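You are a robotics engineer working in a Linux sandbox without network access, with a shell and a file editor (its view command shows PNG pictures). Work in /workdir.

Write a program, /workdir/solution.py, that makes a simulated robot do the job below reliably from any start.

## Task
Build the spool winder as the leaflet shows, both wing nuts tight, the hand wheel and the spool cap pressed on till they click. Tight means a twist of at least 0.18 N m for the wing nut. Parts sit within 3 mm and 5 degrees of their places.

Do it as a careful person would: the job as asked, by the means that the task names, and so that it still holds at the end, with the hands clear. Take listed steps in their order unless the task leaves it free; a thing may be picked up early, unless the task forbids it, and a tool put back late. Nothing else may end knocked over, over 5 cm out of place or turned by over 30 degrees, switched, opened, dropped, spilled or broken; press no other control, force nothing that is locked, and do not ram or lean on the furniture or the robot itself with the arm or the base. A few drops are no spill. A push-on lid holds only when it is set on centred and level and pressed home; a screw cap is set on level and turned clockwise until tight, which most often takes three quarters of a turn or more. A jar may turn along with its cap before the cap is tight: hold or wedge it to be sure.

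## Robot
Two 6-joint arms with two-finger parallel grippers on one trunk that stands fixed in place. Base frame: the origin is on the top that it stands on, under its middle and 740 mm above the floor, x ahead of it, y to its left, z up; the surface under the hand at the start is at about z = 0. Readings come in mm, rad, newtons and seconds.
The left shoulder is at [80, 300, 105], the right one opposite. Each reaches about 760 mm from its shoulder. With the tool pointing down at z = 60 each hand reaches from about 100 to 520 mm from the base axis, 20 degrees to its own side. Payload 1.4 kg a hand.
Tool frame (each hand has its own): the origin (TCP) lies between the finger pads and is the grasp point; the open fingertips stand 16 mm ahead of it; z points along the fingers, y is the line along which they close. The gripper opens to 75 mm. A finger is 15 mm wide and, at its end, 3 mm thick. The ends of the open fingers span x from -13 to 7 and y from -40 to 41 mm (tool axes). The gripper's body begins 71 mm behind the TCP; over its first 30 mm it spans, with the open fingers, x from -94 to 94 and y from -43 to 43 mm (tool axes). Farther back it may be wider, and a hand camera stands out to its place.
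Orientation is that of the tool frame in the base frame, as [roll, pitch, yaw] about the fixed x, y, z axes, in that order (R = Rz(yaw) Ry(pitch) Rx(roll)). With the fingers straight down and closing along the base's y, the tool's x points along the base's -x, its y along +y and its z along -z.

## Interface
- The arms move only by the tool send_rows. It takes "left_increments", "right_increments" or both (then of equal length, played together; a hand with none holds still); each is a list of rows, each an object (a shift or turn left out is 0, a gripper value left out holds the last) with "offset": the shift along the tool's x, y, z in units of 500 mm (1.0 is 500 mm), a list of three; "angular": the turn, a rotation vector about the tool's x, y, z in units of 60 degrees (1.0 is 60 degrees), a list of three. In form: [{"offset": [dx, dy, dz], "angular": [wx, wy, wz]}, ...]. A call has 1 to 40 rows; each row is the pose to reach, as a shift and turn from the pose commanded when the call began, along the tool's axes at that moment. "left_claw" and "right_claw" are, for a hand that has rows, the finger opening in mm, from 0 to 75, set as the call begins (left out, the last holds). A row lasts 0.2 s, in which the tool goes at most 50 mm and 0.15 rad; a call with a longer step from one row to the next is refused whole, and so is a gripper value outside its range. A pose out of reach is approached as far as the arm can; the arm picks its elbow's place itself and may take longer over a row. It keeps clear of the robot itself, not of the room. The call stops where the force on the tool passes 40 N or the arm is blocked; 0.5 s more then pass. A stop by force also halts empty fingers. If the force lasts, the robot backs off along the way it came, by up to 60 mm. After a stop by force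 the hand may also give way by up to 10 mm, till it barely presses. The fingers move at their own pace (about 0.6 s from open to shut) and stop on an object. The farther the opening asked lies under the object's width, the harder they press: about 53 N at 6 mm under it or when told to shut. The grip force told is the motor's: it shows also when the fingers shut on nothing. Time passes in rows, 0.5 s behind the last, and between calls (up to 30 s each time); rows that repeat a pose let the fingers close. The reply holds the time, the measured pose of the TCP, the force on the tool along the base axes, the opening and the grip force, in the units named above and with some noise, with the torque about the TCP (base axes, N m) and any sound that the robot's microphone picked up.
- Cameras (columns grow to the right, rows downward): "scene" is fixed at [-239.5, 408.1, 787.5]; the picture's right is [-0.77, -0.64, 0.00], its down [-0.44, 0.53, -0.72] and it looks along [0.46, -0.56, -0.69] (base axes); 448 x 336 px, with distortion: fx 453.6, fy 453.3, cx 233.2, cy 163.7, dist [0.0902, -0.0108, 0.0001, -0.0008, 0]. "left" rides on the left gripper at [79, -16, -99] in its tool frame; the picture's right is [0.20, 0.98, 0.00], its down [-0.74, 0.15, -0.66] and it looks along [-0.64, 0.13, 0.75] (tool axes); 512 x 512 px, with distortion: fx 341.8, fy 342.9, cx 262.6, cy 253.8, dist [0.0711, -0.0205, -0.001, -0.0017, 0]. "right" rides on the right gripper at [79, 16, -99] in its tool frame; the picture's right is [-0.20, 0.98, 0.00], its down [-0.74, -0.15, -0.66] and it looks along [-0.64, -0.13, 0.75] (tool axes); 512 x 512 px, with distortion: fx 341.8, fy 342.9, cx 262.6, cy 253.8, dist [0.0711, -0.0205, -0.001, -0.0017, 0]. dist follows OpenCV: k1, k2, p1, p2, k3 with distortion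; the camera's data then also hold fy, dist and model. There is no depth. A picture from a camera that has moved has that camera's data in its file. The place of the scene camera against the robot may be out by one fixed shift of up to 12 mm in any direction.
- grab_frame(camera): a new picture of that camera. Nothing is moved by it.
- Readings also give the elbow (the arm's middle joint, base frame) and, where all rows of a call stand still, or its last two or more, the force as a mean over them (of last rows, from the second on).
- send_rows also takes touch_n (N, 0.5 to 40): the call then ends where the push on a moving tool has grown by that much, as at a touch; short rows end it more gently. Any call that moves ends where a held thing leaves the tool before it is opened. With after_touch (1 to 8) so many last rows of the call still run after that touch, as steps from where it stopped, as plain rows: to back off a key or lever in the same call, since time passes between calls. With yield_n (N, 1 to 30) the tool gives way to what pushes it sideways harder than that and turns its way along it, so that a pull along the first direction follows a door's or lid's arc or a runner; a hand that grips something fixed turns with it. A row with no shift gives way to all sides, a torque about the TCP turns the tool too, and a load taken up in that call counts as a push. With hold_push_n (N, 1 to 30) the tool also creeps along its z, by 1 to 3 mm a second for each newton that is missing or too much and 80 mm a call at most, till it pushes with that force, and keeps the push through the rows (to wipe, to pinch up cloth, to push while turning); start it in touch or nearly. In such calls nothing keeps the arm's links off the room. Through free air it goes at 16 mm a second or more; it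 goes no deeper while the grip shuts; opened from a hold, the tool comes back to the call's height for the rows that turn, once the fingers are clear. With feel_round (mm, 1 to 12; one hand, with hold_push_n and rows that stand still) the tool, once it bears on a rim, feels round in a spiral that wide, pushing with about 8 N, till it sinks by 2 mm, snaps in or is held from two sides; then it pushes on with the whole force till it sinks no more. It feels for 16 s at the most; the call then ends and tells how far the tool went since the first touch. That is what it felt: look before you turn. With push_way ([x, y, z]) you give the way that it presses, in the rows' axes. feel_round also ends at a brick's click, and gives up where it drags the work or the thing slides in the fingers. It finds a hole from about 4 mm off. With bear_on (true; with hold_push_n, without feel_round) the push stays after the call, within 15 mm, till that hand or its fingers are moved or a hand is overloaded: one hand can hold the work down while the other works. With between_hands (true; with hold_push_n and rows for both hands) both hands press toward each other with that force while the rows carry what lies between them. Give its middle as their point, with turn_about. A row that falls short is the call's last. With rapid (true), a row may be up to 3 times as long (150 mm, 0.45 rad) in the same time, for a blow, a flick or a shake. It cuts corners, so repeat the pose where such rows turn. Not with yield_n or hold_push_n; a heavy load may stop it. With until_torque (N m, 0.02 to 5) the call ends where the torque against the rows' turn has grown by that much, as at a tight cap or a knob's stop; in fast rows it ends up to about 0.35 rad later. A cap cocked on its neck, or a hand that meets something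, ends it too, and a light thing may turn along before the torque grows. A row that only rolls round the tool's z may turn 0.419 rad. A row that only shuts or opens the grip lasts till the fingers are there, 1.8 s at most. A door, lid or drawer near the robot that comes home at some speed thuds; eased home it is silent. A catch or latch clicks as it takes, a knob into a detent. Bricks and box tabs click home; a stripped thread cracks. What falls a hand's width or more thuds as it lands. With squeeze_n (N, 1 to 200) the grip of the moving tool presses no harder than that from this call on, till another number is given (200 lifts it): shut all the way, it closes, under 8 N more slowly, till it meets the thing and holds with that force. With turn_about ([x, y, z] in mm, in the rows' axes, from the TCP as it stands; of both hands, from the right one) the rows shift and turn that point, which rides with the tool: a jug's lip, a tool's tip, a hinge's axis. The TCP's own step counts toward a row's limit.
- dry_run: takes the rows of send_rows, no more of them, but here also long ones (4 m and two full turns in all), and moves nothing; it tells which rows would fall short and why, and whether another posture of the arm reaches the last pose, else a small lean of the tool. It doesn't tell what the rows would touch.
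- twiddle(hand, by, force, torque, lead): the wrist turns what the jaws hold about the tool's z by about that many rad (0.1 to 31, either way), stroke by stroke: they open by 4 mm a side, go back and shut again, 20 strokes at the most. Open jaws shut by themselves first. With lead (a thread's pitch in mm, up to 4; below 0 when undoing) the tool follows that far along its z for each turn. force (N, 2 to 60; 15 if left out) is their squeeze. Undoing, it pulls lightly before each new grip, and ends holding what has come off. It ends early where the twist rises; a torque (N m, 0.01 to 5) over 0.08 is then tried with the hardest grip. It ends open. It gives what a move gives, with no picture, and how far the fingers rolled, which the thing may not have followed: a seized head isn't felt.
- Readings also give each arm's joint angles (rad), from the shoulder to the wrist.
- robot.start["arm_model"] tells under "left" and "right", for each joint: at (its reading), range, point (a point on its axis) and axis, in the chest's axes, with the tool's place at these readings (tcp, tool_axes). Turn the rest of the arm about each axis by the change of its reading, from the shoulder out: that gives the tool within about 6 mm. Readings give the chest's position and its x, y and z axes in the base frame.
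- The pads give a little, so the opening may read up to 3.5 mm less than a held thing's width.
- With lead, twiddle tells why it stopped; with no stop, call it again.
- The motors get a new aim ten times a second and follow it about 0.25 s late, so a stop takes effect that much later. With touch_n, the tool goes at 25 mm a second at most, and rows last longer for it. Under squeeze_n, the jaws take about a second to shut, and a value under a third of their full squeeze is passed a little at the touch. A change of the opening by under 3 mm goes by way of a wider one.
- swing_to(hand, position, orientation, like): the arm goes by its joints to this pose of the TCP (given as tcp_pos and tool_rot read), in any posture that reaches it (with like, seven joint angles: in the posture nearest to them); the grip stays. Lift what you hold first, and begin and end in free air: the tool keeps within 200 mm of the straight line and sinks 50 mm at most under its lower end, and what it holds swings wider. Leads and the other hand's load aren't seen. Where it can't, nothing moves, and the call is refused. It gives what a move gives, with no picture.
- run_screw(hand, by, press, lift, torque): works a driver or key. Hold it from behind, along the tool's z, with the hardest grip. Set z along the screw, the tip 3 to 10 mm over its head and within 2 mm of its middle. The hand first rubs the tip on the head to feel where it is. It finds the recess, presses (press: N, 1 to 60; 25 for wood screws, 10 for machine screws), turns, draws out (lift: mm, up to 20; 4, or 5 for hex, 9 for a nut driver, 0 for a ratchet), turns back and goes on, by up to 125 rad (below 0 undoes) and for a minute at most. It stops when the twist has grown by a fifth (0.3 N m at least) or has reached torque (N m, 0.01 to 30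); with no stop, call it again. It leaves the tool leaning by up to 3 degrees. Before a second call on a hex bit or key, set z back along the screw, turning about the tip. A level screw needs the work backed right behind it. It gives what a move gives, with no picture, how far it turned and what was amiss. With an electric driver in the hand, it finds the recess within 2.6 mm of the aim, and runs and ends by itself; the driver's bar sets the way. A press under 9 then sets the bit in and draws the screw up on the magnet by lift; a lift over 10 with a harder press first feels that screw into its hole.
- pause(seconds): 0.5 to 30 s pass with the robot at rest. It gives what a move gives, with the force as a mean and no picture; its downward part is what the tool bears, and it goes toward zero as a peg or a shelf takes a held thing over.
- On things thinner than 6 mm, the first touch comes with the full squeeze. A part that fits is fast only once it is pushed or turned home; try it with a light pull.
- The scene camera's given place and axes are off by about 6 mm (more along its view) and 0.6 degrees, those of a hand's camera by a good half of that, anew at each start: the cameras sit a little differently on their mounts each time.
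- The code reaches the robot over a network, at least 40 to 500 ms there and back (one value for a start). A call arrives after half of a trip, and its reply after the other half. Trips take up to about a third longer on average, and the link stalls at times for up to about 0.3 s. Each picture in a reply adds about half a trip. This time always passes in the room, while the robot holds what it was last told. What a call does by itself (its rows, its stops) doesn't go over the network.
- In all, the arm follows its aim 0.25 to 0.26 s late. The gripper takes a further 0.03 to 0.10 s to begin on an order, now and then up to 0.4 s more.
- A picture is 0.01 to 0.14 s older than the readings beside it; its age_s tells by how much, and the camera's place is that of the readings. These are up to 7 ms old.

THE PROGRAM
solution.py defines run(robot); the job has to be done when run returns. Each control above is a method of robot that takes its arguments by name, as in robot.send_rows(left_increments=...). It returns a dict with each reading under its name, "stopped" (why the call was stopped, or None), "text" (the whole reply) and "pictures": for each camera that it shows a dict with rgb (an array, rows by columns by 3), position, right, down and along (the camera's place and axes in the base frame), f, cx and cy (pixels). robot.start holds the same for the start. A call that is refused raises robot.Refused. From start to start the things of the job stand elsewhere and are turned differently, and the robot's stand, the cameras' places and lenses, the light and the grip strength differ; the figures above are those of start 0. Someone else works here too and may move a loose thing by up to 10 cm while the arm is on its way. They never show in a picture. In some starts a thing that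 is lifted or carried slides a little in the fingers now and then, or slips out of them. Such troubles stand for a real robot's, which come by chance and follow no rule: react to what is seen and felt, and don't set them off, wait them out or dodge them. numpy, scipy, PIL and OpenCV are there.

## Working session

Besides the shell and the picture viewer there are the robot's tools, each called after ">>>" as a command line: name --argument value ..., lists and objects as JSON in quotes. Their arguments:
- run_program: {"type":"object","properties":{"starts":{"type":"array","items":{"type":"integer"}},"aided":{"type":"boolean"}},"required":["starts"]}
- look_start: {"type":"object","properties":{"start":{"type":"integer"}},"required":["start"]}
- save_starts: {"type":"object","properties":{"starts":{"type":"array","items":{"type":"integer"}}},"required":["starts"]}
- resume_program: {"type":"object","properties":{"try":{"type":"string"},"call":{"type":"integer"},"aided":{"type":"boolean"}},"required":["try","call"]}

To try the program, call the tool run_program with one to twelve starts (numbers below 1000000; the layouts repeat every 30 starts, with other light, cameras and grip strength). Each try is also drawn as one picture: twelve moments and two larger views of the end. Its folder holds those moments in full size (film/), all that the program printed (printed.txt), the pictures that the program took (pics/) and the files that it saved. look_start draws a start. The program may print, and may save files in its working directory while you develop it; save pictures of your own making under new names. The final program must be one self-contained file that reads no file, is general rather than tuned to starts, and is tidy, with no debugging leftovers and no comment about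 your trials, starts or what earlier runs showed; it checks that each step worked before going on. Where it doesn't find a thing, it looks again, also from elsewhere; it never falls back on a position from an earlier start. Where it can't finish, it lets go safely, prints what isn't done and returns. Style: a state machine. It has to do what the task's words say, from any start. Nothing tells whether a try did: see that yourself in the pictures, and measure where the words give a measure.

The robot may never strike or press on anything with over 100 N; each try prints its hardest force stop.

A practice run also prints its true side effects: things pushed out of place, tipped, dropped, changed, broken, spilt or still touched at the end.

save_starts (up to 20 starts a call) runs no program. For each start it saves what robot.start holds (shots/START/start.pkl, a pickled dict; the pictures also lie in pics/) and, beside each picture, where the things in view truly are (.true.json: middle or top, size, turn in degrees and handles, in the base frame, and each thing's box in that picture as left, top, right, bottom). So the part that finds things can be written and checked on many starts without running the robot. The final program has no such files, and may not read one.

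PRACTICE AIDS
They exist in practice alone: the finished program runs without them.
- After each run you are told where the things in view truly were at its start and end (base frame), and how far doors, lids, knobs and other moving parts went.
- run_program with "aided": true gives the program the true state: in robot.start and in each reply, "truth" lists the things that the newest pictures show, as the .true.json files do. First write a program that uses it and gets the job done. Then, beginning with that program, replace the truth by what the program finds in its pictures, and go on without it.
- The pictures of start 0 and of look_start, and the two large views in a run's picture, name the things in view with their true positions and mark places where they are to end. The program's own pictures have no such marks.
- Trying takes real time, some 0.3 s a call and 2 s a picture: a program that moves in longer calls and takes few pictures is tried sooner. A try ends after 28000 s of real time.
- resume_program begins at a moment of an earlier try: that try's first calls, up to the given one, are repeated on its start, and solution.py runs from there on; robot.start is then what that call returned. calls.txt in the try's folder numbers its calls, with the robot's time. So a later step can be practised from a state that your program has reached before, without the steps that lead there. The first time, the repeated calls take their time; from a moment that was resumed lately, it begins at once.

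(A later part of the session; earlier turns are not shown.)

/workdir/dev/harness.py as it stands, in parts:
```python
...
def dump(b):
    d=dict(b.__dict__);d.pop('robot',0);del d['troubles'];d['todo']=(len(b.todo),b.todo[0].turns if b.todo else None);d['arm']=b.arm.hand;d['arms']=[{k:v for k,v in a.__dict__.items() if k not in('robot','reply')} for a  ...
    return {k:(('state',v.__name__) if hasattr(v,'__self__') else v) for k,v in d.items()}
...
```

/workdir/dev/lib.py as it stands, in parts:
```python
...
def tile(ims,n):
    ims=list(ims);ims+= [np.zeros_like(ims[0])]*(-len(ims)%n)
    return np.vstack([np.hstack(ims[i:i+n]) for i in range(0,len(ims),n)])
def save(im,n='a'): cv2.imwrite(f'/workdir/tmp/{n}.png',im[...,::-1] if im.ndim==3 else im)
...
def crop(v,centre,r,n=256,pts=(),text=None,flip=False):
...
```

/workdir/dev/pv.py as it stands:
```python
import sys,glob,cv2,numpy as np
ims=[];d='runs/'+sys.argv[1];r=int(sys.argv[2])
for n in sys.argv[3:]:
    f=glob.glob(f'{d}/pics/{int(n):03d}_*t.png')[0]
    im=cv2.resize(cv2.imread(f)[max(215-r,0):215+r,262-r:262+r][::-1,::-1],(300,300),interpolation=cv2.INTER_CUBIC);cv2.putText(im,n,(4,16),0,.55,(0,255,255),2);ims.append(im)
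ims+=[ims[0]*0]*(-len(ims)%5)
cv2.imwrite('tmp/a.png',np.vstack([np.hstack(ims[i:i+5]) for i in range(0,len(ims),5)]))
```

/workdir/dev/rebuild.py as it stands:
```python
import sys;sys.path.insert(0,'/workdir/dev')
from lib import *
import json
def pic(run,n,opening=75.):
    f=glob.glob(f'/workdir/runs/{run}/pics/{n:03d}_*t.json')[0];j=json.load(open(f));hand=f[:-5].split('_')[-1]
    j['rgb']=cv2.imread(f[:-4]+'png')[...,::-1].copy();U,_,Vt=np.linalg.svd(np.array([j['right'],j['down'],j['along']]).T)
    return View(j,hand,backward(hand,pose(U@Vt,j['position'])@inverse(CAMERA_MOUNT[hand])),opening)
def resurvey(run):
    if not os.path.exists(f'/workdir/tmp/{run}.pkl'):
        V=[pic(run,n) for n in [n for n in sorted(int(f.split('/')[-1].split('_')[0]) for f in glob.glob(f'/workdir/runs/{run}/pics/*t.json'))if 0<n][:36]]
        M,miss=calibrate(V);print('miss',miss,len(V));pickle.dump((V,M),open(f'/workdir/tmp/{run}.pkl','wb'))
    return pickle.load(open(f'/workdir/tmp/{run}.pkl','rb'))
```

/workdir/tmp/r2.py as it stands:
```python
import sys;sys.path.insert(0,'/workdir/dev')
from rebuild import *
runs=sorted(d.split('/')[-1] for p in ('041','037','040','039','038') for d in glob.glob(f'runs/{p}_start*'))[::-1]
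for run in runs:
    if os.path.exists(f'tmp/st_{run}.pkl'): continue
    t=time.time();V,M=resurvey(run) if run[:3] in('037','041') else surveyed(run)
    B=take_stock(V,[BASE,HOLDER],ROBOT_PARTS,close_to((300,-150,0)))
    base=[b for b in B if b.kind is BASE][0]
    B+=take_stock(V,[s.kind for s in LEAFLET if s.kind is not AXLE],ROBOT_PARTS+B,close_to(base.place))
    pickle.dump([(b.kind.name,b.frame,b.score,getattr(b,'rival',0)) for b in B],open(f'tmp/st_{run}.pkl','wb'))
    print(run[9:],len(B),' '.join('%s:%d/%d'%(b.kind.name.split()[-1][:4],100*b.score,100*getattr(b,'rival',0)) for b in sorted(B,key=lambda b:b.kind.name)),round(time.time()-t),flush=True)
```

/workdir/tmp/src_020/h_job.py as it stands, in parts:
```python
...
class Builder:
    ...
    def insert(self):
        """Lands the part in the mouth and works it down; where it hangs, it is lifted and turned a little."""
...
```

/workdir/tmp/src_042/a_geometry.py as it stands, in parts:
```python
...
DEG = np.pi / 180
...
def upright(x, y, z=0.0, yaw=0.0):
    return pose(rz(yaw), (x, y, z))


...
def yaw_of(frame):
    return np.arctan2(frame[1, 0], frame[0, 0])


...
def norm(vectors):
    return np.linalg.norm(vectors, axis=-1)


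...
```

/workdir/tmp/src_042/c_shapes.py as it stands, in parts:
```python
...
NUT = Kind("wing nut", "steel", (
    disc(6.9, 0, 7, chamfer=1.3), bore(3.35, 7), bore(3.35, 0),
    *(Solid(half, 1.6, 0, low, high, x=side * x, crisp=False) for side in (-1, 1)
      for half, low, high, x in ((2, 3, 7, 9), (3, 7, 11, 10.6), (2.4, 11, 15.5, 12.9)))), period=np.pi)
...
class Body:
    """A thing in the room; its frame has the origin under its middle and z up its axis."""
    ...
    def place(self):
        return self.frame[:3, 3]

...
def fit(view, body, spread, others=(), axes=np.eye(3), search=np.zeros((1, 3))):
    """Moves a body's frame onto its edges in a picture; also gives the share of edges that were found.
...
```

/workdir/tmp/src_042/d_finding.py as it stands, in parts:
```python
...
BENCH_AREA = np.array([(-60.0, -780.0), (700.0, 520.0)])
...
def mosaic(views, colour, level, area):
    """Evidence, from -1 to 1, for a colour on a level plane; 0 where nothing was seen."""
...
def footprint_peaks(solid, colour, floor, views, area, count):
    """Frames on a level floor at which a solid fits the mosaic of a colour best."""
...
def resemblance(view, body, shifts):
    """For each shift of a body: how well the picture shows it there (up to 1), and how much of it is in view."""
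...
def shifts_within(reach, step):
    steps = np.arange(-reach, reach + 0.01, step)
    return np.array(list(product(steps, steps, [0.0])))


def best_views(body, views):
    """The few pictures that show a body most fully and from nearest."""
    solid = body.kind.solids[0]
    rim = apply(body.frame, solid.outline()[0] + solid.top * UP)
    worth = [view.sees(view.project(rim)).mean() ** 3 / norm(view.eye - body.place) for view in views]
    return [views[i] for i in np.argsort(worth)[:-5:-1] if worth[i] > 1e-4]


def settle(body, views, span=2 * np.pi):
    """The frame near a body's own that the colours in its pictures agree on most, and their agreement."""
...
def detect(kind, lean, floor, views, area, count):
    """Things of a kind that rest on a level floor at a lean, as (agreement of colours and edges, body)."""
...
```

>>> run_program --starts '[23013,30026,33005,36018,39021,42024,45027,48029,51003,54026,57020,60013]'

```text
start 23013: the program ran to its end; ended at 1412 s after 772 calls; force stops 0; side effects: none; picture: runs/042_start23013/film.png
truly, at the start (base frame, mm): winder base middle [315.0, -222.0, 23.0], turned -88.0 degrees; steel axle middle [242.0, -412.0, 21.0], turned -86.0 degrees; steel axle middle [245.0, -444.0, 21.0], turned -86.0 degrees; steel axle middle [247.0, -476.0, 21.0], turned -86.0 degrees; steel axle middle [250.0, -508.0, 21.0], turned -86.0 degrees; crank gear middle [325.0, 21.0, 18.0], turned 29.0 degrees; small idler gear middle [211.0, -228.0, 8.0], turned 95.0 degrees; large idler gear middle [415.0, -22.0, 8.0], turned 78.0 degrees; spindle gear middle [101.0, 106.0, 33.0], turned 55.0 degrees; winder pillar middle [163.0, -193.0, 8.0], turned 112.0 degrees; winder pillar middle [144.0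, -46.0, 8.0], turned -170.0 degrees; winder bridge middle [431.0, -210.0, 4.0], turned -89.0 degrees; spool collar middle [503.0, -520.0, 4.0], turned -141.0 degrees; empty sample spool middle [206.0, -320.0, 13.0], turned -95.0 degrees; guide roller middle [318.0, -431.0, 7.0], turned -177.0 degrees; wing nut middle [83.0, -7.0, 8.0], turned 15.0 degrees
truly, at the end (base frame, mm): winder base middle [314.0, -222.0, 23.0], turned -88.0 degrees; crank gear middle [330.0, -166.0, 32.0], turned 16.0 degrees; large idler gear middle [332.0, -240.0, 22.0], turned 95.0 degrees; winder bridge middle [332.0, -222.0, 34.0], turned -88.0 degrees; empty sample spool middle [334.0, -273.0, 59.0], turned -49.0 degrees; guide post middle [276.0, -224.0, 36.0], turned 130.0 degrees; guide roller middle [276.0, -223.0, 58.0], turned -130.0 degrees; wing nut middle [335.0, -322.0, 46.0], turned 11.0 degrees; wing nut middle [329.0, -122.0, 46.0], turned -129.0 degrees; hand wheel middle [330.0, -166.0, 61.0], turned 18.0 degrees; spool cap middle [334.0, -274.0, 79.0], turned 151.0 degrees; axle holder middle [246.0, -475.0, 7.0], turned -85.0 degrees; hex spacer middle [140.0, -685.0, 5.0], turned -39.0 degrees; terminal block middle [255.0, 299.0, 17.0], turned -90.0 degrees; control board middle [363.0, 450.0, 31.0], turned -90.0 degrees; terminal block middle [255.0, 263.0, 17.0], turned -90.0 degrees
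start_thread: the wing nut is beside its stud
The wing nut holds against 0.38 N m.
The wing nut holds against 0.34 N m.
The hand wheel has clicked.
The spool cap has clicked.
The winder is built.

start 30026: the program ran to its end; ended at 1505 s after 820 calls; force stops 0; side effects: none; picture: runs/042_start30026/film.png
truly, at the start (base frame, mm): winder base middle [211.0, -334.0, 23.0], turned -91.0 degrees; large idler gear middle [348.0, -433.0, 8.0], turned -10.0 degrees; spindle gear middle [333.0, -295.0, 33.0], turned 32.0 degrees; winder bridge middle [458.0, -351.0, 4.0], turned -97.0 degrees; spool collar middle [530.0, -642.0, 4.0], turned -48.0 degrees; empty sample spool middle [356.0, -601.0, 13.0], turned 11.0 degrees; guide post middle [395.0, -349.0, 32.0], turned 35.0 degrees; guide roller middle [191.0, -480.0, 7.0], turned 175.0 degrees; wing nut middle [166.0, -29.0, 8.0], turned -38.0 degrees; wing nut middle [399.0, -200.0, 8.0], turned 100.0 degrees; hand wheel middle [97.0, -467.0, 21.0], turned 36.0 degrees; spool cap middle [429.0, -528.0, 7.0], turned -46.0 degrees; control board middle [363.0, 350.0, 31.0], turned -90.0 degrees; fan bracket middle [395.0, 185.0, 7.0], turned -2.0 degrees; spool winder leaflet middle [606.0, -320.0, 133.0], turned -90.0 degrees; control board leaflet middle [606.0, 350.0, 133.0], turned -90.0 degrees
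truly, at the end (base frame, mm): winder base middle [211.0, -333.0, 23.0], turned -92.0 degrees; crank gear middle [231.0, -277.0, 32.0], turned -38.0 degrees; large idler gear middle [229.0, -352.0, 22.0], turned -58.0 degrees; winder pillar middle [226.0, -434.0, 22.0], turned 154.0 degrees; winder bridge middle [229.0, -333.0, 34.0], turned -92.0 degrees; empty sample spool middle [227.0, -386.0, 59.0], turned 9.0 degrees; guide post middle [174.0, -332.0, 36.0], turned -13.0 degrees; guide roller middle [173.0, -332.0, 58.0], turned 173.0 degrees; wing nut middle [227.0, -434.0, 46.0], turned -12.0 degrees; hand wheel middle [231.0, -277.0, 61.0], turned -128.0 degrees; axle holder middle [253.0, -573.0, 7.0], turned -92.0 degrees; board fan middle [410.0, 510.0, 5.0], turned -80.0 degrees; hex spacer middle [140.0, -785.0, 5.0], turned -39.0 degrees; control board middle [363.0, 350.0, 31.0], turned -90.0 degrees; parts holder middle [255.0, 135.0, 7.0], turned -90.0 degrees; hot end middle [206.0, -908.0, 11.0], turned -20.0 degrees
The wing nut holds against 0.35 N m.
The wing nut holds against 0.36 N m.
The hand wheel has clicked.
The spool cap has clicked.
The winder is built.

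start 33005: the program ran to its end; ended at 2211 s after 1207 calls; force stops 0; side effects: ph spacer1 was pushed out of place; picture: runs/042_start33005/film.png
truly, at the start (base frame, mm): winder base middle [345.0, -34.0, 23.0], turned -88.0 degrees; steel axle middle [259.0, -218.0, 21.0], turned -87.0 degrees; steel axle middle [261.0, -250.0, 21.0], turned -87.0 degrees; steel axle middle [262.0, -282.0, 21.0], turned -87.0 degrees; steel axle middle [264.0, -314.0, 21.0], turned -87.0 degrees; crank gear middle [404.0, 166.0, 18.0], turned 41.0 degrees; small idler gear middle [185.0, -26.0, 8.0], turned 97.0 degrees; large idler gear middle [201.0, -106.0, 8.0], turned 52.0 degrees; spindle gear middle [327.0, 288.0, 33.0], turned -119.0 degrees; winder pillar middle [374.0, 270.0, 8.0], turned -104.0 degrees; winder pillar middle [235.0, 145.0, 8.0], turned -83.0 degrees; winder bridge middle [470.0, -50.0, 4.0], turned -84.0 degrees; spool collar middle [169.0, -248.0, 4.0], turned -157.0 degrees; empty sample spool middle [345.0, -344.0, 13.0], turned -142.0 degrees; guide post middle [442.0, -301.0, 32.0], turned -115.0 degrees; guide roller middle [504.0, -338.0, 7.0], turned 66.0 degrees
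truly, at the end (base frame, mm): winder base middle [344.0, -33.0, 23.0], turned -88.0 degrees; crank gear middle [360.0, 24.0, 32.0], turned 17.0 degrees; small idler gear middle [362.0, -16.0, 22.0], turned 116.0 degrees; large idler gear middle [363.0, -50.0, 22.0], turned 66.0 degrees; spindle gear middle [365.0, -84.0, 47.0], turned -163.0 degrees; winder bridge middle [362.0, -32.0, 34.0], turned -88.0 degrees; spool collar middle [169.0, -248.0, 4.0], turned -157.0 degrees; empty sample spool middle [345.0, -344.0, 13.0], turned -142.0 degrees; guide post middle [442.0, -301.0, 32.0], turned -115.0 degrees; guide roller middle [504.0, -338.0, 7.0], turned 66.0 degrees; wing nut middle [142.0, 136.0, 8.0], turned 74.0 degrees; wing nut middle [358.0, 68.0, 46.0], turned -39.0 degrees; hand wheel middle [122.0, -152.0, 21.0], turned -95.0 degrees; spool cap middle [466.0, -393.0, 7.0], turned -111.0 degrees; hex spacer middle [140.0, -535.0, 5.0], turned -39.0 degrees; hex spacer middle [135.0, -645.0, 5.0], turned -56.0 degrees
The wing nut holds against 0.42 N m.
search: the wing nut is nowhere to be seen
start_thread: the wing nut is beside its stud
start_thread: the wing nut is beside its stud
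start_thread: the wing nut is beside its stud
start_thread: the wing nut is beside its stud
start_thread: the wing nut is beside its stud
start_thread: the wing nut is beside its stud
Not done: wing nut, collar, hand wheel, spool, spool cap, guide post, guide roller

start 36018: the program ran to its end; ended at 1552 s after 819 calls; force stops 0; side effects: none; picture: runs/042_start36018/film.png
truly, at the start (base frame, mm): winder base middle [261.0, 35.0, 23.0], turned 9.0 degrees; crank gear middle [355.0, 170.0, 18.0], turned -105.0 degrees; small idler gear middle [282.0, 152.0, 8.0], turned -65.0 degrees; large idler gear middle [155.0, 196.0, 8.0], turned -40.0 degrees; spindle gear middle [407.0, 319.0, 33.0], turned -152.0 degrees; winder pillar middle [182.0, 263.0, 8.0], turned 30.0 degrees; winder pillar middle [307.0, 230.0, 8.0], turned 15.0 degrees; winder bridge middle [427.0, -54.0, 4.0], turned -89.0 degrees; spool collar middle [116.0, -112.0, 4.0], turned -67.0 degrees; empty sample spool middle [240.0, -99.0, 13.0], turned 14.0 degrees; guide post middle [372.0, -279.0, 32.0], turned 21.0 degrees; guide roller middle [147.0, -214.0, 7.0], turned -108.0 degrees; wing nut middle [228.0, 261.0, 8.0], turned -177.0 degrees; wing nut middle [292.0, 272.0, 8.0], turned -145.0 degrees; hand wheel middle [325.0, -98.0, 21.0], turned -178.0 degrees; spool cap middle [359.0, -348.0, 7.0], turned 14.0 degrees
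truly, at the end (base frame, mm): winder base middle [258.0, 37.0, 23.0], turned 8.0 degrees; steel axle middle [240.0, 53.0, 21.0], turned -71.0 degrees; steel axle middle [274.0, 58.0, 21.0], turned -35.0 degrees; crank gear middle [200.0, 47.0, 32.0], turned -140.0 degrees; small idler gear middle [240.0, 53.0, 22.0], turned -39.0 degrees; large idler gear middle [274.0, 58.0, 22.0], turned -24.0 degrees; spindle gear middle [307.0, 62.0, 47.0], turned 169.0 degrees; winder pillar middle [157.0, 42.0, 22.0], turned 13.0 degrees; winder bridge middle [256.0, 55.0, 34.0], turned 8.0 degrees; spool collar middle [307.0, 62.0, 42.0], turned 31.0 degrees; empty sample spool middle [307.0, 62.0, 59.0], turned 22.0 degrees; guide post middle [264.0, 0.0, 36.0], turned 84.0 degrees; guide roller middle [263.0, 0.0, 58.0], turned -55.0 degrees; wing nut middle [355.0, 69.0, 46.0], turned 152.0 degrees; wing nut middle [157.0, 42.0, 46.0], turned -21.0 degrees; hand wheel middle [200.0, 47.0, 61.0], turned -139.0 degrees
approach: the large idler is not where it was
start_thread: the wing nut is beside its stud
The wing nut holds against 0.36 N m.
The wing nut holds against 0.35 N m.
The hand wheel has clicked.
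The spool cap has clicked.
The winder is built.

start 39021: the program ran to its end; ended at 1524 s after 851 calls; force stops 0; side effects: none; picture: runs/042_start39021/film.png
truly, at the start (base frame, mm): winder base middle [303.0, -1.0, 23.0], turned -91.0 degrees; steel axle middle [268.0, -211.0, 21.0], turned -94.0 degrees; steel axle middle [266.0, -243.0, 21.0], turned -94.0 degrees; steel axle middle [263.0, -275.0, 21.0], turned -94.0 degrees; steel axle middle [261.0, -307.0, 21.0], turned -94.0 degrees; crank gear middle [189.0, 240.0, 18.0], turned 19.0 degrees; small idler gear middle [478.0, 77.0, 8.0], turned 6.0 degrees; large idler gear middle [356.0, 209.0, 8.0], turned -171.0 degrees; spindle gear middle [262.0, 177.0, 33.0], turned -167.0 degrees; winder pillar middle [463.0, -195.0, 8.0], turned 63.0 degrees; winder pillar middle [408.0, -112.0, 8.0], turned -166.0 degrees; winder bridge middle [165.0, -9.0, 4.0], turned -73.0 degrees; spool collar middle [418.0, -22.0, 4.0], turned 100.0 degrees; empty sample spool middle [515.0, -305.0, 13.0], turned 90.0 degrees; guide post middle [410.0, -182.0, 32.0], turned 38.0 degrees; guide roller middle [161.0, -259.0, 7.0], turned -165.0 degrees
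truly, at the end (base frame, mm): winder base middle [299.0, -1.0, 23.0], turned -92.0 degrees; steel axle middle [317.0, 14.0, 21.0], turned -59.0 degrees; crank gear middle [319.0, 54.0, 32.0], turned -36.0 degrees; small idler gear middle [318.0, 14.0, 22.0], turned -1.0 degrees; large idler gear middle [316.0, -20.0, 22.0], turned 141.0 degrees; spindle gear middle [315.0, -54.0, 47.0], turned 151.0 degrees; winder pillar middle [321.0, 98.0, 22.0], turned 104.0 degrees; winder bridge middle [317.0, -3.0, 34.0], turned -92.0 degrees; spool collar middle [315.0, -54.0, 42.0], turned 112.0 degrees; empty sample spool middle [315.0, -54.0, 59.0], turned 132.0 degrees; guide post middle [261.0, 0.0, 36.0], turned 81.0 degrees; guide roller middle [261.0, 0.0, 58.0], turned -166.0 degrees; wing nut middle [313.0, -102.0, 46.0], turned -56.0 degrees; wing nut middle [321.0, 98.0, 46.0], turned -24.0 degrees; hand wheel middle [319.0, 54.0, 61.0], turned -126.0 degrees; spool cap middle [315.0, -54.0, 79.0], turned 60.0 degrees
work_down: the axle does not go down
The wing nut holds against 0.36 N m.
start_thread: the wing nut is beside its stud
The wing nut holds against 0.40 N m.
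approach: the hand wheel is not where it was
The hand wheel has clicked.
The spool cap has clicked.
The winder is built.

start 42024: the program ran to its end; ended at 1601 s after 763 calls; force stops 0; side effects: none; picture: runs/042_start42024/film.png
truly, at the start (base frame, mm): winder base middle [332.0, -5.0, 23.0], turned -92.0 degrees; crank gear middle [204.0, 22.0, 18.0], turned -119.0 degrees; small idler gear middle [387.0, 346.0, 8.0], turned -174.0 degrees; large idler gear middle [355.0, 257.0, 8.0], turned -128.0 degrees; winder pillar middle [247.0, 275.0, 8.0], turned -55.0 degrees; winder bridge middle [450.0, 0.0, 4.0], turned -100.0 degrees; spool collar middle [310.0, -244.0, 4.0], turned -4.0 degrees; empty sample spool middle [442.0, -331.0, 13.0], turned 117.0 degrees; guide post middle [340.0, -334.0, 32.0], turned -36.0 degrees; guide roller middle [356.0, -184.0, 7.0], turned -157.0 degrees; wing nut middle [197.0, 164.0, 8.0], turned 53.0 degrees; wing nut middle [382.0, 161.0, 8.0], turned 128.0 degrees; hand wheel middle [212.0, -347.0, 21.0], turned -171.0 degrees; spool cap middle [401.0, -214.0, 7.0], turned -177.0 degrees; fluted nut middle [400.0, 390.0, 6.0], turned -90.0 degrees; fluted nut middle [335.0, 400.0, 6.0], turned -90.0 degrees
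truly, at the end (base frame, mm): winder base middle [330.0, -4.0, 23.0], turned -92.0 degrees; steel axle middle [348.0, 12.0, 21.0], turned -49.0 degrees; steel axle middle [347.0, -22.0, 21.0], turned -36.0 degrees; crank gear middle [350.0, 51.0, 32.0], turned -90.0 degrees; small idler gear middle [348.0, 12.0, 22.0], turned 92.0 degrees; large idler gear middle [347.0, -22.0, 22.0], turned 168.0 degrees; spindle gear middle [346.0, -56.0, 47.0], turned -13.0 degrees; winder pillar middle [352.0, 96.0, 22.0], turned -139.0 degrees; winder pillar middle [344.0, -104.0, 22.0], turned -132.0 degrees; winder bridge middle [348.0, -4.0, 34.0], turned -92.0 degrees; spool collar middle [346.0, -56.0, 42.0], turned 54.0 degrees; empty sample spool middle [345.0, -56.0, 59.0], turned 159.0 degrees; guide roller middle [292.0, -2.0, 58.0], turned -114.0 degrees; wing nut middle [344.0, -104.0, 46.0], turned 50.0 degrees; wing nut middle [352.0, 95.0, 46.0], turned 173.0 degrees; spool cap middle [346.0, -56.0, 79.0], turned -150.0 degrees
The wing nut holds against 0.34 N m.
start_thread: the wing nut is beside its stud
The wing nut holds against 0.34 N m.
The hand wheel has clicked.
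The spool cap has clicked.
The winder is built.

start 45027: the program ran to its end; ended at 1436 s after 779 calls; force stops 0; side effects: none; picture: runs/042_start45027/film.png
truly, at the start (base frame, mm): winder base middle [317.0, -17.0, 23.0], turned -89.0 degrees; steel axle middle [193.0, -118.0, 21.0], turned -82.0 degrees; crank gear middle [142.0, 187.0, 18.0], turned -80.0 degrees; small idler gear middle [385.0, 198.0, 8.0], turned 18.0 degrees; large idler gear middle [233.0, 173.0, 8.0], turned 123.0 degrees; spindle gear middle [161.0, -4.0, 33.0], turned 172.0 degrees; winder pillar middle [379.0, 140.0, 8.0], turned -40.0 degrees; winder pillar middle [338.0, 351.0, 8.0], turned -179.0 degrees; winder bridge middle [426.0, -9.0, 4.0], turned -88.0 degrees; spool collar middle [311.0, -264.0, 4.0], turned 25.0 degrees; empty sample spool middle [423.0, -224.0, 13.0], turned 178.0 degrees; guide post middle [143.0, -216.0, 32.0], turned 174.0 degrees; guide roller middle [287.0, -332.0, 7.0], turned -165.0 degrees; wing nut middle [307.0, 215.0, 8.0], turned -9.0 degrees; wing nut middle [259.0, 312.0, 8.0], turned -178.0 degrees; hand wheel middle [497.0, -331.0, 21.0], turned 139.0 degrees
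truly, at the end (base frame, mm): winder base middle [317.0, -16.0, 23.0], turned -89.0 degrees; steel axle middle [335.0, 0.0, 21.0], turned -93.0 degrees; crank gear middle [334.0, 40.0, 32.0], turned -94.0 degrees; small idler gear middle [335.0, 0.0, 22.0], turned -43.0 degrees; large idler gear middle [336.0, -33.0, 22.0], turned 108.0 degrees; spindle gear middle [336.0, -67.0, 47.0], turned 154.0 degrees; winder pillar middle [333.0, 85.0, 22.0], turned -70.0 degrees; winder bridge middle [335.0, -16.0, 34.0], turned -89.0 degrees; spool collar middle [336.0, -67.0, 42.0], turned 86.0 degrees; empty sample spool middle [336.0, -67.0, 59.0], turned -150.0 degrees; guide post middle [279.0, -16.0, 36.0], turned -154.0 degrees; guide roller middle [279.0, -16.0, 58.0], turned -104.0 degrees; wing nut middle [333.0, 85.0, 46.0], turned -23.0 degrees; wing nut middle [337.0, -115.0, 46.0], turned -124.0 degrees; hand wheel middle [334.0, 40.0, 61.0], turned 174.0 degrees; spool cap middle [336.0, -67.0, 79.0], turned 61.0 degrees
work_down: the axle does not go down
work_down: the axle does not go down
The wing nut holds against 0.33 N m.
The wing nut holds against 0.34 N m.
The hand wheel has clicked.
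The spool cap has clicked.
The winder is built.

start 48029: the program ran to its end; ended at 2701 s after 1165 calls; force stops 0; side effects: none; picture: runs/042_start48029/film.png
truly, at the start (base frame, mm): winder base middle [343.0, -118.0, 23.0], turned -92.0 degrees; steel axle middle [254.0, -280.0, 21.0], turned -85.0 degrees; steel axle middle [256.0, -312.0, 21.0], turned -85.0 degrees; steel axle middle [259.0, -344.0, 21.0], turned -85.0 degrees; steel axle middle [262.0, -376.0, 21.0], turned -85.0 degrees; crank gear middle [406.0, 61.0, 18.0], turned 138.0 degrees; small idler gear middle [198.0, -97.0, 8.0], turned 154.0 degrees; large idler gear middle [183.0, 183.0, 8.0], turned -115.0 degrees; spindle gear middle [242.0, 20.0, 33.0], turned 155.0 degrees; winder pillar middle [221.0, -37.0, 8.0], turned 169.0 degrees; winder pillar middle [113.0, -8.0, 8.0], turned -155.0 degrees; winder bridge middle [443.0, -120.0, 4.0], turned -90.0 degrees; spool collar middle [324.0, -421.0, 4.0], turned 79.0 degrees; empty sample spool middle [200.0, -200.0, 13.0], turned 106.0 degrees; guide post middle [392.0, -378.0, 32.0], turned -147.0 degrees; wing nut middle [150.0, 92.0, 8.0], turned -132.0 degrees
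truly, at the end (base frame, mm): winder base middle [420.0, -82.0, 23.0], turned -4.0 degrees; crank gear middle [365.0, -60.0, 32.0], turned -157.0 degrees; small idler gear middle [405.0, -63.0, 22.0], turned -93.0 degrees; large idler gear middle [439.0, -66.0, 22.0], turned -76.0 degrees; spindle gear middle [473.0, -68.0, 47.0], turned -170.0 degrees; winder bridge middle [421.0, -64.0, 34.0], turned -4.0 degrees; spool collar middle [324.0, -421.0, 4.0], turned 79.0 degrees; empty sample spool middle [200.0, -200.0, 13.0], turned 106.0 degrees; guide post middle [392.0, -378.0, 32.0], turned -147.0 degrees; guide roller middle [157.0, -403.0, 7.0], turned -160.0 degrees; wing nut middle [150.0, 92.0, 8.0], turned -132.0 degrees; wing nut middle [321.0, -57.0, 46.0], turned -153.0 degrees; hand wheel middle [379.0, -299.0, 21.0], turned -45.0 degrees; spool cap middle [121.0, -237.0, 7.0], turned 64.0 degrees; hex spacer middle [140.0, -585.0, 5.0], turned -39.0 degrees; terminal block middle [255.0, 399.0, 17.0], turned -90.0 degrees
start_thread: the wing nut is beside its stud
start_thread: the wing nut is beside its stud
start_thread: the wing nut is beside its stud
start_thread: the wing nut is beside its stud
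align: the base is not where it was
The wing nut holds against 0.35 N m.
choose: there is no way to take the wing nut to its seat
choose: there is no way to take the wing nut to its seat
search: the wing nut is nowhere to be seen
choose: there is no way to take the wing nut to its seat
choose: there is no way to take the wing nut to its seat
search: the wing nut is nowhere to be seen
choose: there is no way to take the wing nut to its seat
choose: there is no way to take the wing nut to its seat
search: the wing nut is nowhere to be seen
Not done: wing nut, collar, hand wheel, spool, spool cap, guide post, guide roller

start 51003: the program ran to its end; ended at 1610 s after 875 calls; force stops 0; side effects: ph spacer1 tipped; ph spacer1 was pushed out of place; picture: runs/042_start51003/film.png
truly, at the start (base frame, mm): winder base middle [315.0, -222.0, 23.0], turned -88.0 degrees; steel axle middle [242.0, -412.0, 21.0], turned -86.0 degrees; steel axle middle [245.0, -444.0, 21.0], turned -86.0 degrees; steel axle middle [247.0, -476.0, 21.0], turned -86.0 degrees; steel axle middle [250.0, -508.0, 21.0], turned -86.0 degrees; crank gear middle [325.0, 21.0, 18.0], turned 29.0 degrees; small idler gear middle [211.0, -228.0, 8.0], turned 95.0 degrees; large idler gear middle [415.0, -22.0, 8.0], turned 78.0 degrees; spindle gear middle [101.0, 106.0, 33.0], turned 55.0 degrees; winder pillar middle [163.0, -193.0, 8.0], turned 112.0 degrees; winder pillar middle [144.0, -46.0, 8.0], turned -170.0 degrees; winder bridge middle [431.0, -210.0, 4.0], turned -89.0 degrees; spool collar middle [503.0, -520.0, 4.0], turned -141.0 degrees; empty sample spool middle [206.0, -320.0, 13.0], turned -95.0 degrees; guide roller middle [318.0, -431.0,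 7.0], turned -177.0 degrees; wing nut middle [83.0, -7.0, 8.0], turned 15.0 degrees
truly, at the end (base frame, mm): winder base middle [315.0, -222.0, 23.0], turned -88.0 degrees; crank gear middle [330.0, -165.0, 32.0], turned 15.0 degrees; small idler gear middle [332.0, -205.0, 22.0], turned 174.0 degrees; large idler gear middle [334.0, -239.0, 22.0], turned 97.0 degrees; spindle gear middle [334.0, -273.0, 47.0], turned -33.0 degrees; winder bridge middle [332.0, -221.0, 34.0], turned -88.0 degrees; spool collar middle [503.0, -520.0, 4.0], turned -141.0 degrees; empty sample spool middle [206.0, -320.0, 13.0], turned -95.0 degrees; guide post middle [82.0, -437.0, 32.0], turned 9.0 degrees; guide roller middle [318.0, -431.0, 7.0], turned -177.0 degrees; wing nut middle [83.0, -7.0, 8.0], turned 15.0 degrees; hand wheel middle [152.0, -418.0, 21.0], turned -41.0 degrees; spool cap middle [376.0, -425.0, 7.0], turned 120.0 degrees; axle holder middle [245.0, -475.0, 7.0], turned -85.0 degrees; hex spacer middle [140.0, -685.0, 5.0], turned -39.0 degrees; terminal block middle [255.0, 299.0, 17.0], turned -90.0 degrees
start_thread: the wing nut is beside its stud
start_thread: the wing nut is beside its stud
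regrip: the wing nut is not on its seat
regrip: the wing nut is not on its seat
regrip: the wing nut is not on its seat
search: the wing nut is nowhere to be seen
search: the wing nut is nowhere to be seen
search: the wing nut is nowhere to be seen
Not done: wing nut, wing nut, collar, hand wheel, spool, spool cap, guide post, guide roller

start 54026: the program ran to its end; ended at 1689 s after 811 calls; force stops 0; side effects: none; picture: runs/042_start54026/film.png
truly, at the start (base frame, mm): winder base middle [211.0, -334.0, 23.0], turned -91.0 degrees; steel axle middle [255.0, -510.0, 21.0], turned -92.0 degrees; steel axle middle [254.0, -542.0, 21.0], turned -92.0 degrees; steel axle middle [253.0, -574.0, 21.0], turned -92.0 degrees; steel axle middle [252.0, -606.0, 21.0], turned -92.0 degrees; crank gear middle [277.0, -132.0, 18.0], turned 19.0 degrees; small idler gear middle [411.0, -61.0, 8.0], turned 174.0 degrees; large idler gear middle [348.0, -433.0, 8.0], turned -10.0 degrees; spindle gear middle [333.0, -295.0, 33.0], turned 32.0 degrees; winder bridge middle [458.0, -351.0, 4.0], turned -97.0 degrees; spool collar middle [530.0, -642.0, 4.0], turned -48.0 degrees; empty sample spool middle [356.0, -601.0, 13.0], turned 11.0 degrees; guide post middle [395.0, -349.0, 32.0], turned 35.0 degrees; guide roller middle [191.0, -480.0, 7.0], turned 175.0 degrees; wing nut middle [166.0, -29.0, 8.0], turned -38.0 degrees; wing nut middle [399.0, -200.0, 8.0], turned 100.0 degrees
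truly, at the end (base frame, mm): winder base middle [211.0, -335.0, 23.0], turned -92.0 degrees; crank gear middle [231.0, -280.0, 32.0], turned -36.0 degrees; winder pillar middle [226.0, -435.0, 22.0], turned 154.0 degrees; winder bridge middle [229.0, -336.0, 34.0], turned -92.0 degrees; empty sample spool middle [227.0, -388.0, 59.0], turned 24.0 degrees; guide post middle [173.0, -334.0, 36.0], turned -12.0 degrees; guide roller middle [173.0, -334.0, 58.0], turned -157.0 degrees; wing nut middle [226.0, -435.0, 46.0], turned -22.0 degrees; hand wheel middle [231.0, -280.0, 61.0], turned -125.0 degrees; axis driver middle [260.0, 500.0, 11.0], turned -82.0 degrees; extruder driver middle [255.0, 555.0, 11.0], turned 82.0 degrees; axle holder middle [252.0, -573.0, 7.0], turned -92.0 degrees; axis driver middle [265.0, 610.0, 11.0], turned -104.0 degrees; extruder driver middle [325.0, 500.0, 11.0], turned -70.0 degrees; axis driver middle [320.0, 555.0, 11.0], turned -90.0 degrees; tall spacer middle [405.0, 575.0, 16.0], turned -90.0 degrees
The wing nut holds against 0.36 N m.
The wing nut holds against 0.37 N m.
The hand wheel has clicked.
The spool cap has clicked.
The winder is built.

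start 57020: the program ran to its end; ended at 1599 s after 827 calls; force stops 0; side effects: none; picture: runs/042_start57020/film.png
truly, at the start (base frame, mm): winder base middle [327.0, -20.0, 23.0], turned -90.0 degrees; steel axle middle [132.0, -80.0, 21.0], turned -78.0 degrees; steel axle middle [139.0, -111.0, 21.0], turned -78.0 degrees; steel axle middle [146.0, -142.0, 21.0], turned -78.0 degrees; steel axle middle [153.0, -174.0, 21.0], turned -78.0 degrees; crank gear middle [368.0, 191.0, 18.0], turned -70.0 degrees; small idler gear middle [222.0, -11.0, 8.0], turned 45.0 degrees; large idler gear middle [144.0, 85.0, 8.0], turned -31.0 degrees; spindle gear middle [257.0, 178.0, 33.0], turned 84.0 degrees; winder pillar middle [239.0, 80.0, 8.0], turned 123.0 degrees; winder bridge middle [437.0, -30.0, 4.0], turned -81.0 degrees; spool collar middle [571.0, -330.0, 4.0], turned 61.0 degrees; empty sample spool middle [245.0, -286.0, 13.0], turned -45.0 degrees; guide post middle [447.0, -197.0, 32.0], turned 158.0 degrees; guide roller middle [230.0, -116.0, 7.0], turned -27.0 degrees; wing nut middle [158.0, 212.0, 8.0], turned -33.0 degrees
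truly, at the end (base frame, mm): winder base middle [327.0, -20.0, 23.0], turned -91.0 degrees; steel axle middle [345.0, -4.0, 21.0], turned -44.0 degrees; steel axle middle [345.0, -38.0, 21.0], turned -80.0 degrees; crank gear middle [346.0, 36.0, 32.0], turned -100.0 degrees; small idler gear middle [345.0, -4.0, 22.0], turned 67.0 degrees; large idler gear middle [344.0, -38.0, 22.0], turned -49.0 degrees; spindle gear middle [344.0, -72.0, 47.0], turned 69.0 degrees; winder pillar middle [347.0, 80.0, 22.0], turned 107.0 degrees; winder bridge middle [345.0, -20.0, 34.0], turned -91.0 degrees; spool collar middle [344.0, -72.0, 42.0], turned 134.0 degrees; guide post middle [289.0, -19.0, 36.0], turned -174.0 degrees; guide roller middle [289.0, -19.0, 58.0], turned -29.0 degrees; wing nut middle [343.0, -120.0, 46.0], turned -128.0 degrees; wing nut middle [347.0, 80.0, 46.0], turned -26.0 degrees; hand wheel middle [346.0, 36.0, 61.0], turned -10.0 degrees; hex spacer middle [140.0, -485.0, 5.0], turned -39.0 degrees
work_down: the axle does not go down
The wing nut holds against 0.41 N m.
The wing nut holds against 0.34 N m.
The hand wheel has clicked.
The spool cap has clicked.
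The winder is built.

start 60013: the program ran to its end; ended at 1574 s after 827 calls; force stops 0; side effects: none; picture: runs/042_start60013/film.png
truly, at the start (base frame, mm): winder base middle [237.0, -24.0, 23.0], turned -166.0 degrees; crank gear middle [362.0, 118.0, 18.0], turned -72.0 degrees; small idler gear middle [427.0, 211.0, 8.0], turned -30.0 degrees; spindle gear middle [126.0, 182.0, 33.0], turned 89.0 degrees; winder pillar middle [392.0, 326.0, 8.0], turned -116.0 degrees; winder pillar middle [453.0, 16.0, 8.0], turned 2.0 degrees; winder bridge middle [408.0, -59.0, 4.0], turned 91.0 degrees; spool collar middle [114.0, -164.0, 4.0], turned -135.0 degrees; empty sample spool middle [436.0, -340.0, 13.0], turned 152.0 degrees; guide post middle [475.0, -101.0, 32.0], turned 145.0 degrees; guide roller middle [298.0, -306.0, 7.0], turned 109.0 degrees; wing nut middle [273.0, 130.0, 8.0], turned -21.0 degrees; wing nut middle [132.0, 101.0, 8.0], turned 141.0 degrees; hand wheel middle [432.0, -233.0, 21.0], turned -153.0 degrees; spool cap middle [604.0, -278.0, 7.0], turned 65.0 degrees; fluted nut middle [400.0, 390.0, 6.0], turned -90.0 degrees
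truly, at the end (base frame, mm): winder base middle [234.0, -20.0, 23.0], turned -169.0 degrees; steel axle middle [220.0, -41.0, 21.0], turned -33.0 degrees; crank gear middle [292.0, -28.0, 32.0], turned -110.0 degrees; small idler gear middle [253.0, -35.0, 22.0], turned -12.0 degrees; large idler gear middle [220.0, -41.0, 22.0], turned 109.0 degrees; spindle gear middle [186.0, -48.0, 47.0], turned 37.0 degrees; winder pillar middle [139.0, -56.0, 22.0], turned 28.0 degrees; winder bridge middle [238.0, -37.0, 34.0], turned -169.0 degrees; spool collar middle [186.0, -48.0, 42.0], turned -154.0 degrees; empty sample spool middle [186.0, -47.0, 59.0], turned -138.0 degrees; guide post middle [227.0, 17.0, 36.0], turned -177.0 degrees; guide roller middle [227.0, 17.0, 58.0], turned 179.0 degrees; wing nut middle [336.0, -19.0, 46.0], turned -43.0 degrees; wing nut middle [140.0, -57.0, 46.0], turned 94.0 degrees; hand wheel middle [292.0, -28.0, 61.0], turned -112.0 degrees; spool cap middle [186.0, -48.0, 79.0], turned 76.0 degrees
approach: the crank gear is not where it was
The wing nut holds against 0.37 N m.
The wing nut holds against 0.34 N m.
The hand wheel has clicked.
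The spool cap has clicked.
The winder is built.
```

```bash
cd /workdir; pkill -f tmp/r2.py; grep -v miss tmp/o3 | awk '{printf "%s n=%s ", $1,$2; for(i=3;i<=NF;i++) if($i ~ /^(nut|whee|cap|coll)/) printf "%s ",$i; print ""}'; cat > tmp/r5.py <<'E'
import sys;sys.path.insert(0,'/workdir/dev')
from rebuild import *
for run in sys.argv[1:]:
    V,M=resurvey(run)
    H=sorted(detect(NUT,0,0.,V,BENCH_AREA,48),key=lambda h:-h[0])
    pickle.dump([(s,b.frame) for s,b in H],open(f'tmp/nut_{run}.pkl','wb'))
    print(run,[(round(float(s),2),*b.place[:2].round().astype(int).tolist()) for s,b in H[:7]],flush=True)
E
(python3 tmp/r5.py 042_start33005 > tmp/o1 & python3 tmp/r5.py 042_start51003 > tmp/o2; wait); cat tmp/o1 tmp/o2
```

```text
22022 n=17 coll:106/12 whee:74/0 cap:87/5 nut:72/23 nut:58/23 
21001 n=17 coll:105/10 whee:89/0 cap:84/0 nut:71/26 nut:55/26 
20010 n=17 coll:100/8 whee:81/0 cap:71/5 nut:58/23 nut:57/23 
176 n=17 coll:94/0 whee:74/0 cap:70/4 nut:58/17 nut:41/17 
172 n=17 coll:107/0 whee:78/0 cap:82/7 nut:71/20 nut:53/20 
169 n=17 coll:109/11 whee:76/0 cap:71/0 nut:73/33 nut:72/33 
165 n=17 coll:107/8 whee:87/0 cap:65/0 nut:71/26 nut:69/26 
164 n=17 coll:102/0 whee:83/0 cap:60/3 nut:61/15 nut:60/15 
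162 n=17 coll:107/11 whee:89/0 cap:84/14 nut:72/26 nut:70/26 
160 n=17 coll:106/11 whee:75/0 cap:83/0 nut:47/23 nut:44/23 
158 n=17 coll:109/12 whee:86/0 cap:70/15 nut:80/26 nut:72/26 
157 n=17 coll:98/8 whee:81/0 cap:80/3 nut:72/34 nut:70/34 
155 n=17 coll:106/10 whee:79/0 cap:68/8 nut:68/25 nut:40/25 
153 n=17 coll:105/7 whee:82/0 cap:76/3 nut:69/23 nut:48/23 
151 n=17 coll:106/9 whee:84/0 cap:83/15 nut:67/35 nut:59/35 
143 n=17 coll:98/14 whee:76/0 cap:57/4 nut:55/23 nut:46/23 
140 n=17 coll:77/10 whee:84/0 cap:83/14 nut:67/27 nut:64/27 
139 n=17 coll:110/14 whee:85/0 cap:80/0 nut:68/36 nut:65/36 
137 n=17 coll:101/0 whee:70/0 cap:79/10 nut:55/19 nut:52/19 
136 n=17 coll:108/12 whee:84/0 cap:85/3 nut:62/25 nut:47/25 
134 n=17 coll:104/0 whee:75/0 cap:76/3 nut:59/17 nut:54/17 
132 n=17 coll:107/8 whee:77/0 cap:79/0 nut:78/27 nut:65/27 
130 n=17 coll:98/10 whee:72/0 cap:85/0 nut:51/29 nut:49/29 
129 n=17 coll:105/17 whee:85/0 cap:86/9 nut:61/27 nut:55/27 
128 n=17 coll:79/13 whee:73/0 cap:50/0 nut:72/21 nut:70/21 
126 n=17 coll:100/0 whee:80/0 cap:79/6 nut:58/19 nut:41/19 
125 n=17 coll:105/9 whee:80/0 cap:71/13 nut:72/22 nut:49/22 
97 n=17 coll:90/9 whee:76/0 cap:78/4 nut:77/31 nut:73/31 
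94 n=17 coll:106/12 whee:79/0 cap:39/4 nut:65/18 nut:57/18 
92 n=17 coll:105/13 whee:75/0 cap:85/4 nut:74/25 nut:49/25 
91 n=17 coll:105/12 whee:72/0 cap:85/0 nut:66/33 nut:59/33 
90 n=17 coll:108/9 whee:75/0 cap:56/7 nut:57/27 nut:50/27 
118 n=17 coll:83/11 whee:68/0 cap:79/15 nut:66/28 nut:51/28 
112 n=17 coll:106/0 whee:80/0 cap:82/7 nut:64/21 nut:51/21 
111 n=17 coll:108/11 whee:80/0 cap:83/0 nut:62/33 nut:54/33 
108 n=17 coll:107/6 whee:78/0 cap:75/14 nut:67/25 nut:55/25 
105 n=17 coll:100/9 whee:90/0 cap:80/0 nut:73/26 nut:71/26 
103 n=17 coll:108/9 whee:75/0 cap:51/15 nut:69/30 nut:60/30 
101 n=17 coll:105/12 whee:89/0 cap:67/3 nut:68/32 nut:54/32 
9023 n=17 coll:64/13 whee:85/0 cap:78/3 nut:52/33 nut:50/33 
8000 n=17 coll:106/13 whee:85/0 cap:86/0 nut:61/28 nut:61/28 
7009 n=17 coll:107/16 whee:95/0 cap:85/0 nut:79/30 nut:73/30 
6017 n=17 coll:108/0 whee:77/0 cap:79/5 nut:75/19 nut:52/19 
5025 n=17 coll:107/8 whee:84/0 cap:72/17 nut:79/27 nut:77/27 
4002 n=17 coll:107/7 whee:83/0 cap:80/16 nut:81/30 nut:76/30 
3011 n=17 coll:108/13 whee:86/0 cap:64/4 nut:71/23 nut:47/23 
2020 n=17 coll:98/10 whee:74/0 cap:85/0 nut:55/25 nut:54/25 
12016 n=17 coll:103/11 whee:83/0 cap:81/4 nut:61/44 nut:51/44 
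11024 n=17 coll:106/0 whee:82/0 cap:74/7 nut:57/20 nut:56/20 
1024 n=17 coll:104/14 whee:83/0 cap:51/5 nut:63/32 nut:60/32 
10027 n=17 coll:99/6 whee:72/0 cap:84/6 nut:82/36 nut:68/36 
miss 0.20487310390831284 36
042_start33005 [(0.56, 215, 231), (0.41, 122, -702), (0.37, 112, -591), (0.28, 376, 270), (0.21, 458, 50), (0.21, 460, 49), (0.2, 214, -646)]
miss 0.2216038762075143 36
042_start51003 [(0.63, 348, 125), (0.5, 118, -742), (0.3, 13, -312), (0.25, 163, -196), (0.24, 144, -45), (0.23, 519, 513), (0.23, 518, 504)]
```

```bash
cd /workdir; python3 dev/picl.py 042_start48029 330 640; echo; python3 dev/picl.py 042_start51003 330 520; grep -n "NUT" src/c_shapes.py src/g_plan.py; sed -n '/^NUT = /,/^[A-Z]* = Kind/p' src/c_shapes.py
```

```text
333l(360,-35,77) 339r(108,9,70) 346r(360,-215,81) 348r(359,-216,70) 351r(360,-216,71) 353r(362,-216,71) 355r(361,-216,71) 366r(359,-216,71) 371r(445,-113,62) 376r(366,-108,109) 378r(364,-105,97) 380r(365,-105,98) 393r(365,-105,85) 398l(393,205,67) 403l(360,-31,84) 406l(361,-31,73) 408l(361,-30,72) 410l(362,-29,71) 412l(361,-30,72) 414l(361,-30,71) 416l(362,-30,71) 420l(361,-30,70) 425l(362,-30,83) 428l(362,-29,71) 430l(362,-29,71) 433l(361,-29,70) 438l(358,-30,83) 440l(359,-31,75) 442l(360,-31,76) 444l(359,-29,76) 446l(360,-30,76) 449l(358,-30,73) 453l(359,-30,74) 459l(350,-28,87) 461l(358,-28,77) 463l(357,-27,77) 465l(359,-29,78) 467l(358,-28,77) 471l(358,-29,73) 474l(359,-30,73) 486l(241,-17,68) 491l(238,-15,67) 496l(357,-29,84) 500l(358,-28,129) 502l(338,21,173) 504l(261,184,243) 506l(287,135,161) 508l(204,46,157) 512l(316,-72,87) 514l(316,-72,76) 517l(315,-73,74) 520l(316,-73,75) 527r(327,-44,89) 529r(326,-44,64) 536r(323,-38,66) 542r(322,-40,66) 548r(322,-40,66) 553r(322,-38,65) 559r(321,-41,64) 565r(321,-40,64) 570r(319,-40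,63) 576r(321,-42,63) 583r(319,-40,61) 589r(320,-39,62) 599r(321,-38,62) 626r(320,-40,61)

334r(340,-320,81) 336r(339,-321,69) 339r(340,-322,69) 350r(339,-322,72) 355r(432,-208,60) 360r(334,-216,107) 362r(332,-217,95) 364r(335,-216,95) 366r(334,-216,95) 379r(333,-216,84) 383r(112,-749,67) 389r(328,-117,81) 391r(329,-118,69) 393r(329,-118,69) 395r(329,-119,69) 397r(330,-118,69) 400r(329,-118,66) 403r(331,-121,65) 410r(330,-119,80) 412r(328,-117,70) 414r(329,-117,70) 416r(329,-117,70) 419r(328,-117,66) 422r(331,-121,65) 429r(328,-119,80) 431r(328,-118,71) 433r(329,-118,71) 436r(329,-118,66) 439r(328,-118,66) 446r(331,-121,86) 448r(331,-122,65) 457r(333,-122,88) 459r(331,-122,65) 468r(331,-122,88) 471r(331,-123,64) 477r(329,-122,125) 481r(337,-199,155) 485r(287,-135,160) 489r(206,-46,156) 493r(214,-230,157) 499l(337,579,180) 503l(438,403,177) 507l(438,199,176) 511l(337,23,178) 515l(260,184,244) 519l(206,555,157)
src/c_shapes.py:108:NUT = Kind("wing nut", "steel", (
src/c_shapes.py:139:         PILLAR: Fall({90: 12}, 16, 8), NUT: Fall({90: 8, 123: 37}, 30, 13, np.pi / 2), COLLAR: Fall({90: 20}, 36, 4),
src/g_plan.py:65:         NUT: Hold(14, 2, 7, (0, np.pi)), COLLAR: Hold(36, 1.8, 4), WHEEL: Hold(56, 7, 8),
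src/g_plan.py:99:        if self.kind is NUT:
src/g_plan.py:117:           *(Step(NUT, x, ROW, BRIDGE_TOP, STUD_TOP) for x in STUD_X),
NUT = Kind("wing nut", "steel", (
    disc(6.9, 0, 7, chamfer=1.3), bore(3.35, 7), bore(3.35, 0),
    *(Solid(half, 1.6, 0, low, high, x=side * x, crisp=False) for side in (-1, 1)
      for half, low, high, x in ((2, 3, 7, 9), (3, 7, 11, 10.6), (2.4, 11, 15.5, 12.9)))), period=np.pi)
COLLAR = Kind("collar", "orange", (disc(18, 0, 7.5, chamfer=0.4), bore(7.55, 7.5)))
```

```bash
cd /workdir; cat > tmp/r6.py <<'E'
import sys;sys.path.insert(0,'/workdir/dev')
from rebuild import *
ims=[]
for run,p,yaw in (('042_start33005',(142,136),74),('042_start33005',(215,231),None),('042_start33005',(122,-702),None),('042_start51003',(83,-7),15),('042_start51003',(118,-742),None),('042_start48029',(150,92),-132)):
    V,M=resurvey(run);b=Body(NUT,upright(*p,0,0))
    area=np.array([np.array(p)-20.,np.array(p)+20.])
    ev=mosaic(V,'steel',0.7*7,area)
    fr,sc=settle(b,V);b=Body(NUT,fr)
    print(run,p,'peaks',[q[:2,3] for q in footprint_peaks(NUT.solids[0],'steel',0,V,area,3)],'rank',[i for i,q in enumerate(footprint_peaks(NUT.solids[0],'steel',0,V,BENCH_AREA,300)) if norm(q[:2,3]-p)<8],'settle',fr[:2,3],round(yaw_of(fr)/DEG),round(sc,2),[(round(float(resemblance(v,b,np.zeros((1,3)))[0][0]),2),round(float(fit(v,b,(3,3,0,0,0,.05),search=shifts_within(2,.5))[1]),2)) for v in best_views(b,V)])
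    row=[crop(v,b.middle,28*342/norm(v.eye-b.middle),190,text='%d'%norm(v.eye-b.middle)) for v in best_views(b,V)]
    ims+=row+[np.zeros((190,190,3),'u1')]*(4-len(row))
save(tile(ims,8))
E
python3 tmp/r6.py; cp tmp/a.png tmp/b.png; python3 dev/pv.py 042_start48029 110 403 416 420 425 433 438 446 449 453 459 467 471 474 486 491 496 500 512 520 527
```

```text
042_start33005 (142, 136) peaks [array([144.5, 136. ])] rank [247] settle [144. 136.] 80 0.11 [(0.15, 0.8), (0.06, 0.76), (0.36, 0.73), (0.42, 0.65)]
042_start33005 (215, 231) peaks [array([215., 231.])] rank [3] settle [215. 231.] -7 0.64 [(0.9, 0.73), (0.73, 0.69), (0.4, 0.7), (0.23, 0.73)]
042_start33005 (122, -702) peaks [array([ 122., -702.])] rank [0] settle [ 123. -702.] 87 0.48 [(0.49, 0.58), (0.5, 0.77)]
042_start51003 (83, -7) peaks [array([83., -7.])] rank [54] settle [83. -7.] 127 0.35 [(0.7, 0.67), (0.01, 0.78)]
042_start51003 (118, -742) peaks [array([ 118., -742.])] rank [0] settle [ 118. -741.] 80 0.57 [(0.61, 0.7), (0.56, 0.68)]
miss 0.309007507100835 36
042_start48029 (150, 92) peaks [array([152.5,  92. ])] rank [3] settle [151.  91.] 47 0.64 [(0.71, 0.69), (0.76, 0.87), (0.22, 0.68), (0.64, 0.66)]
```

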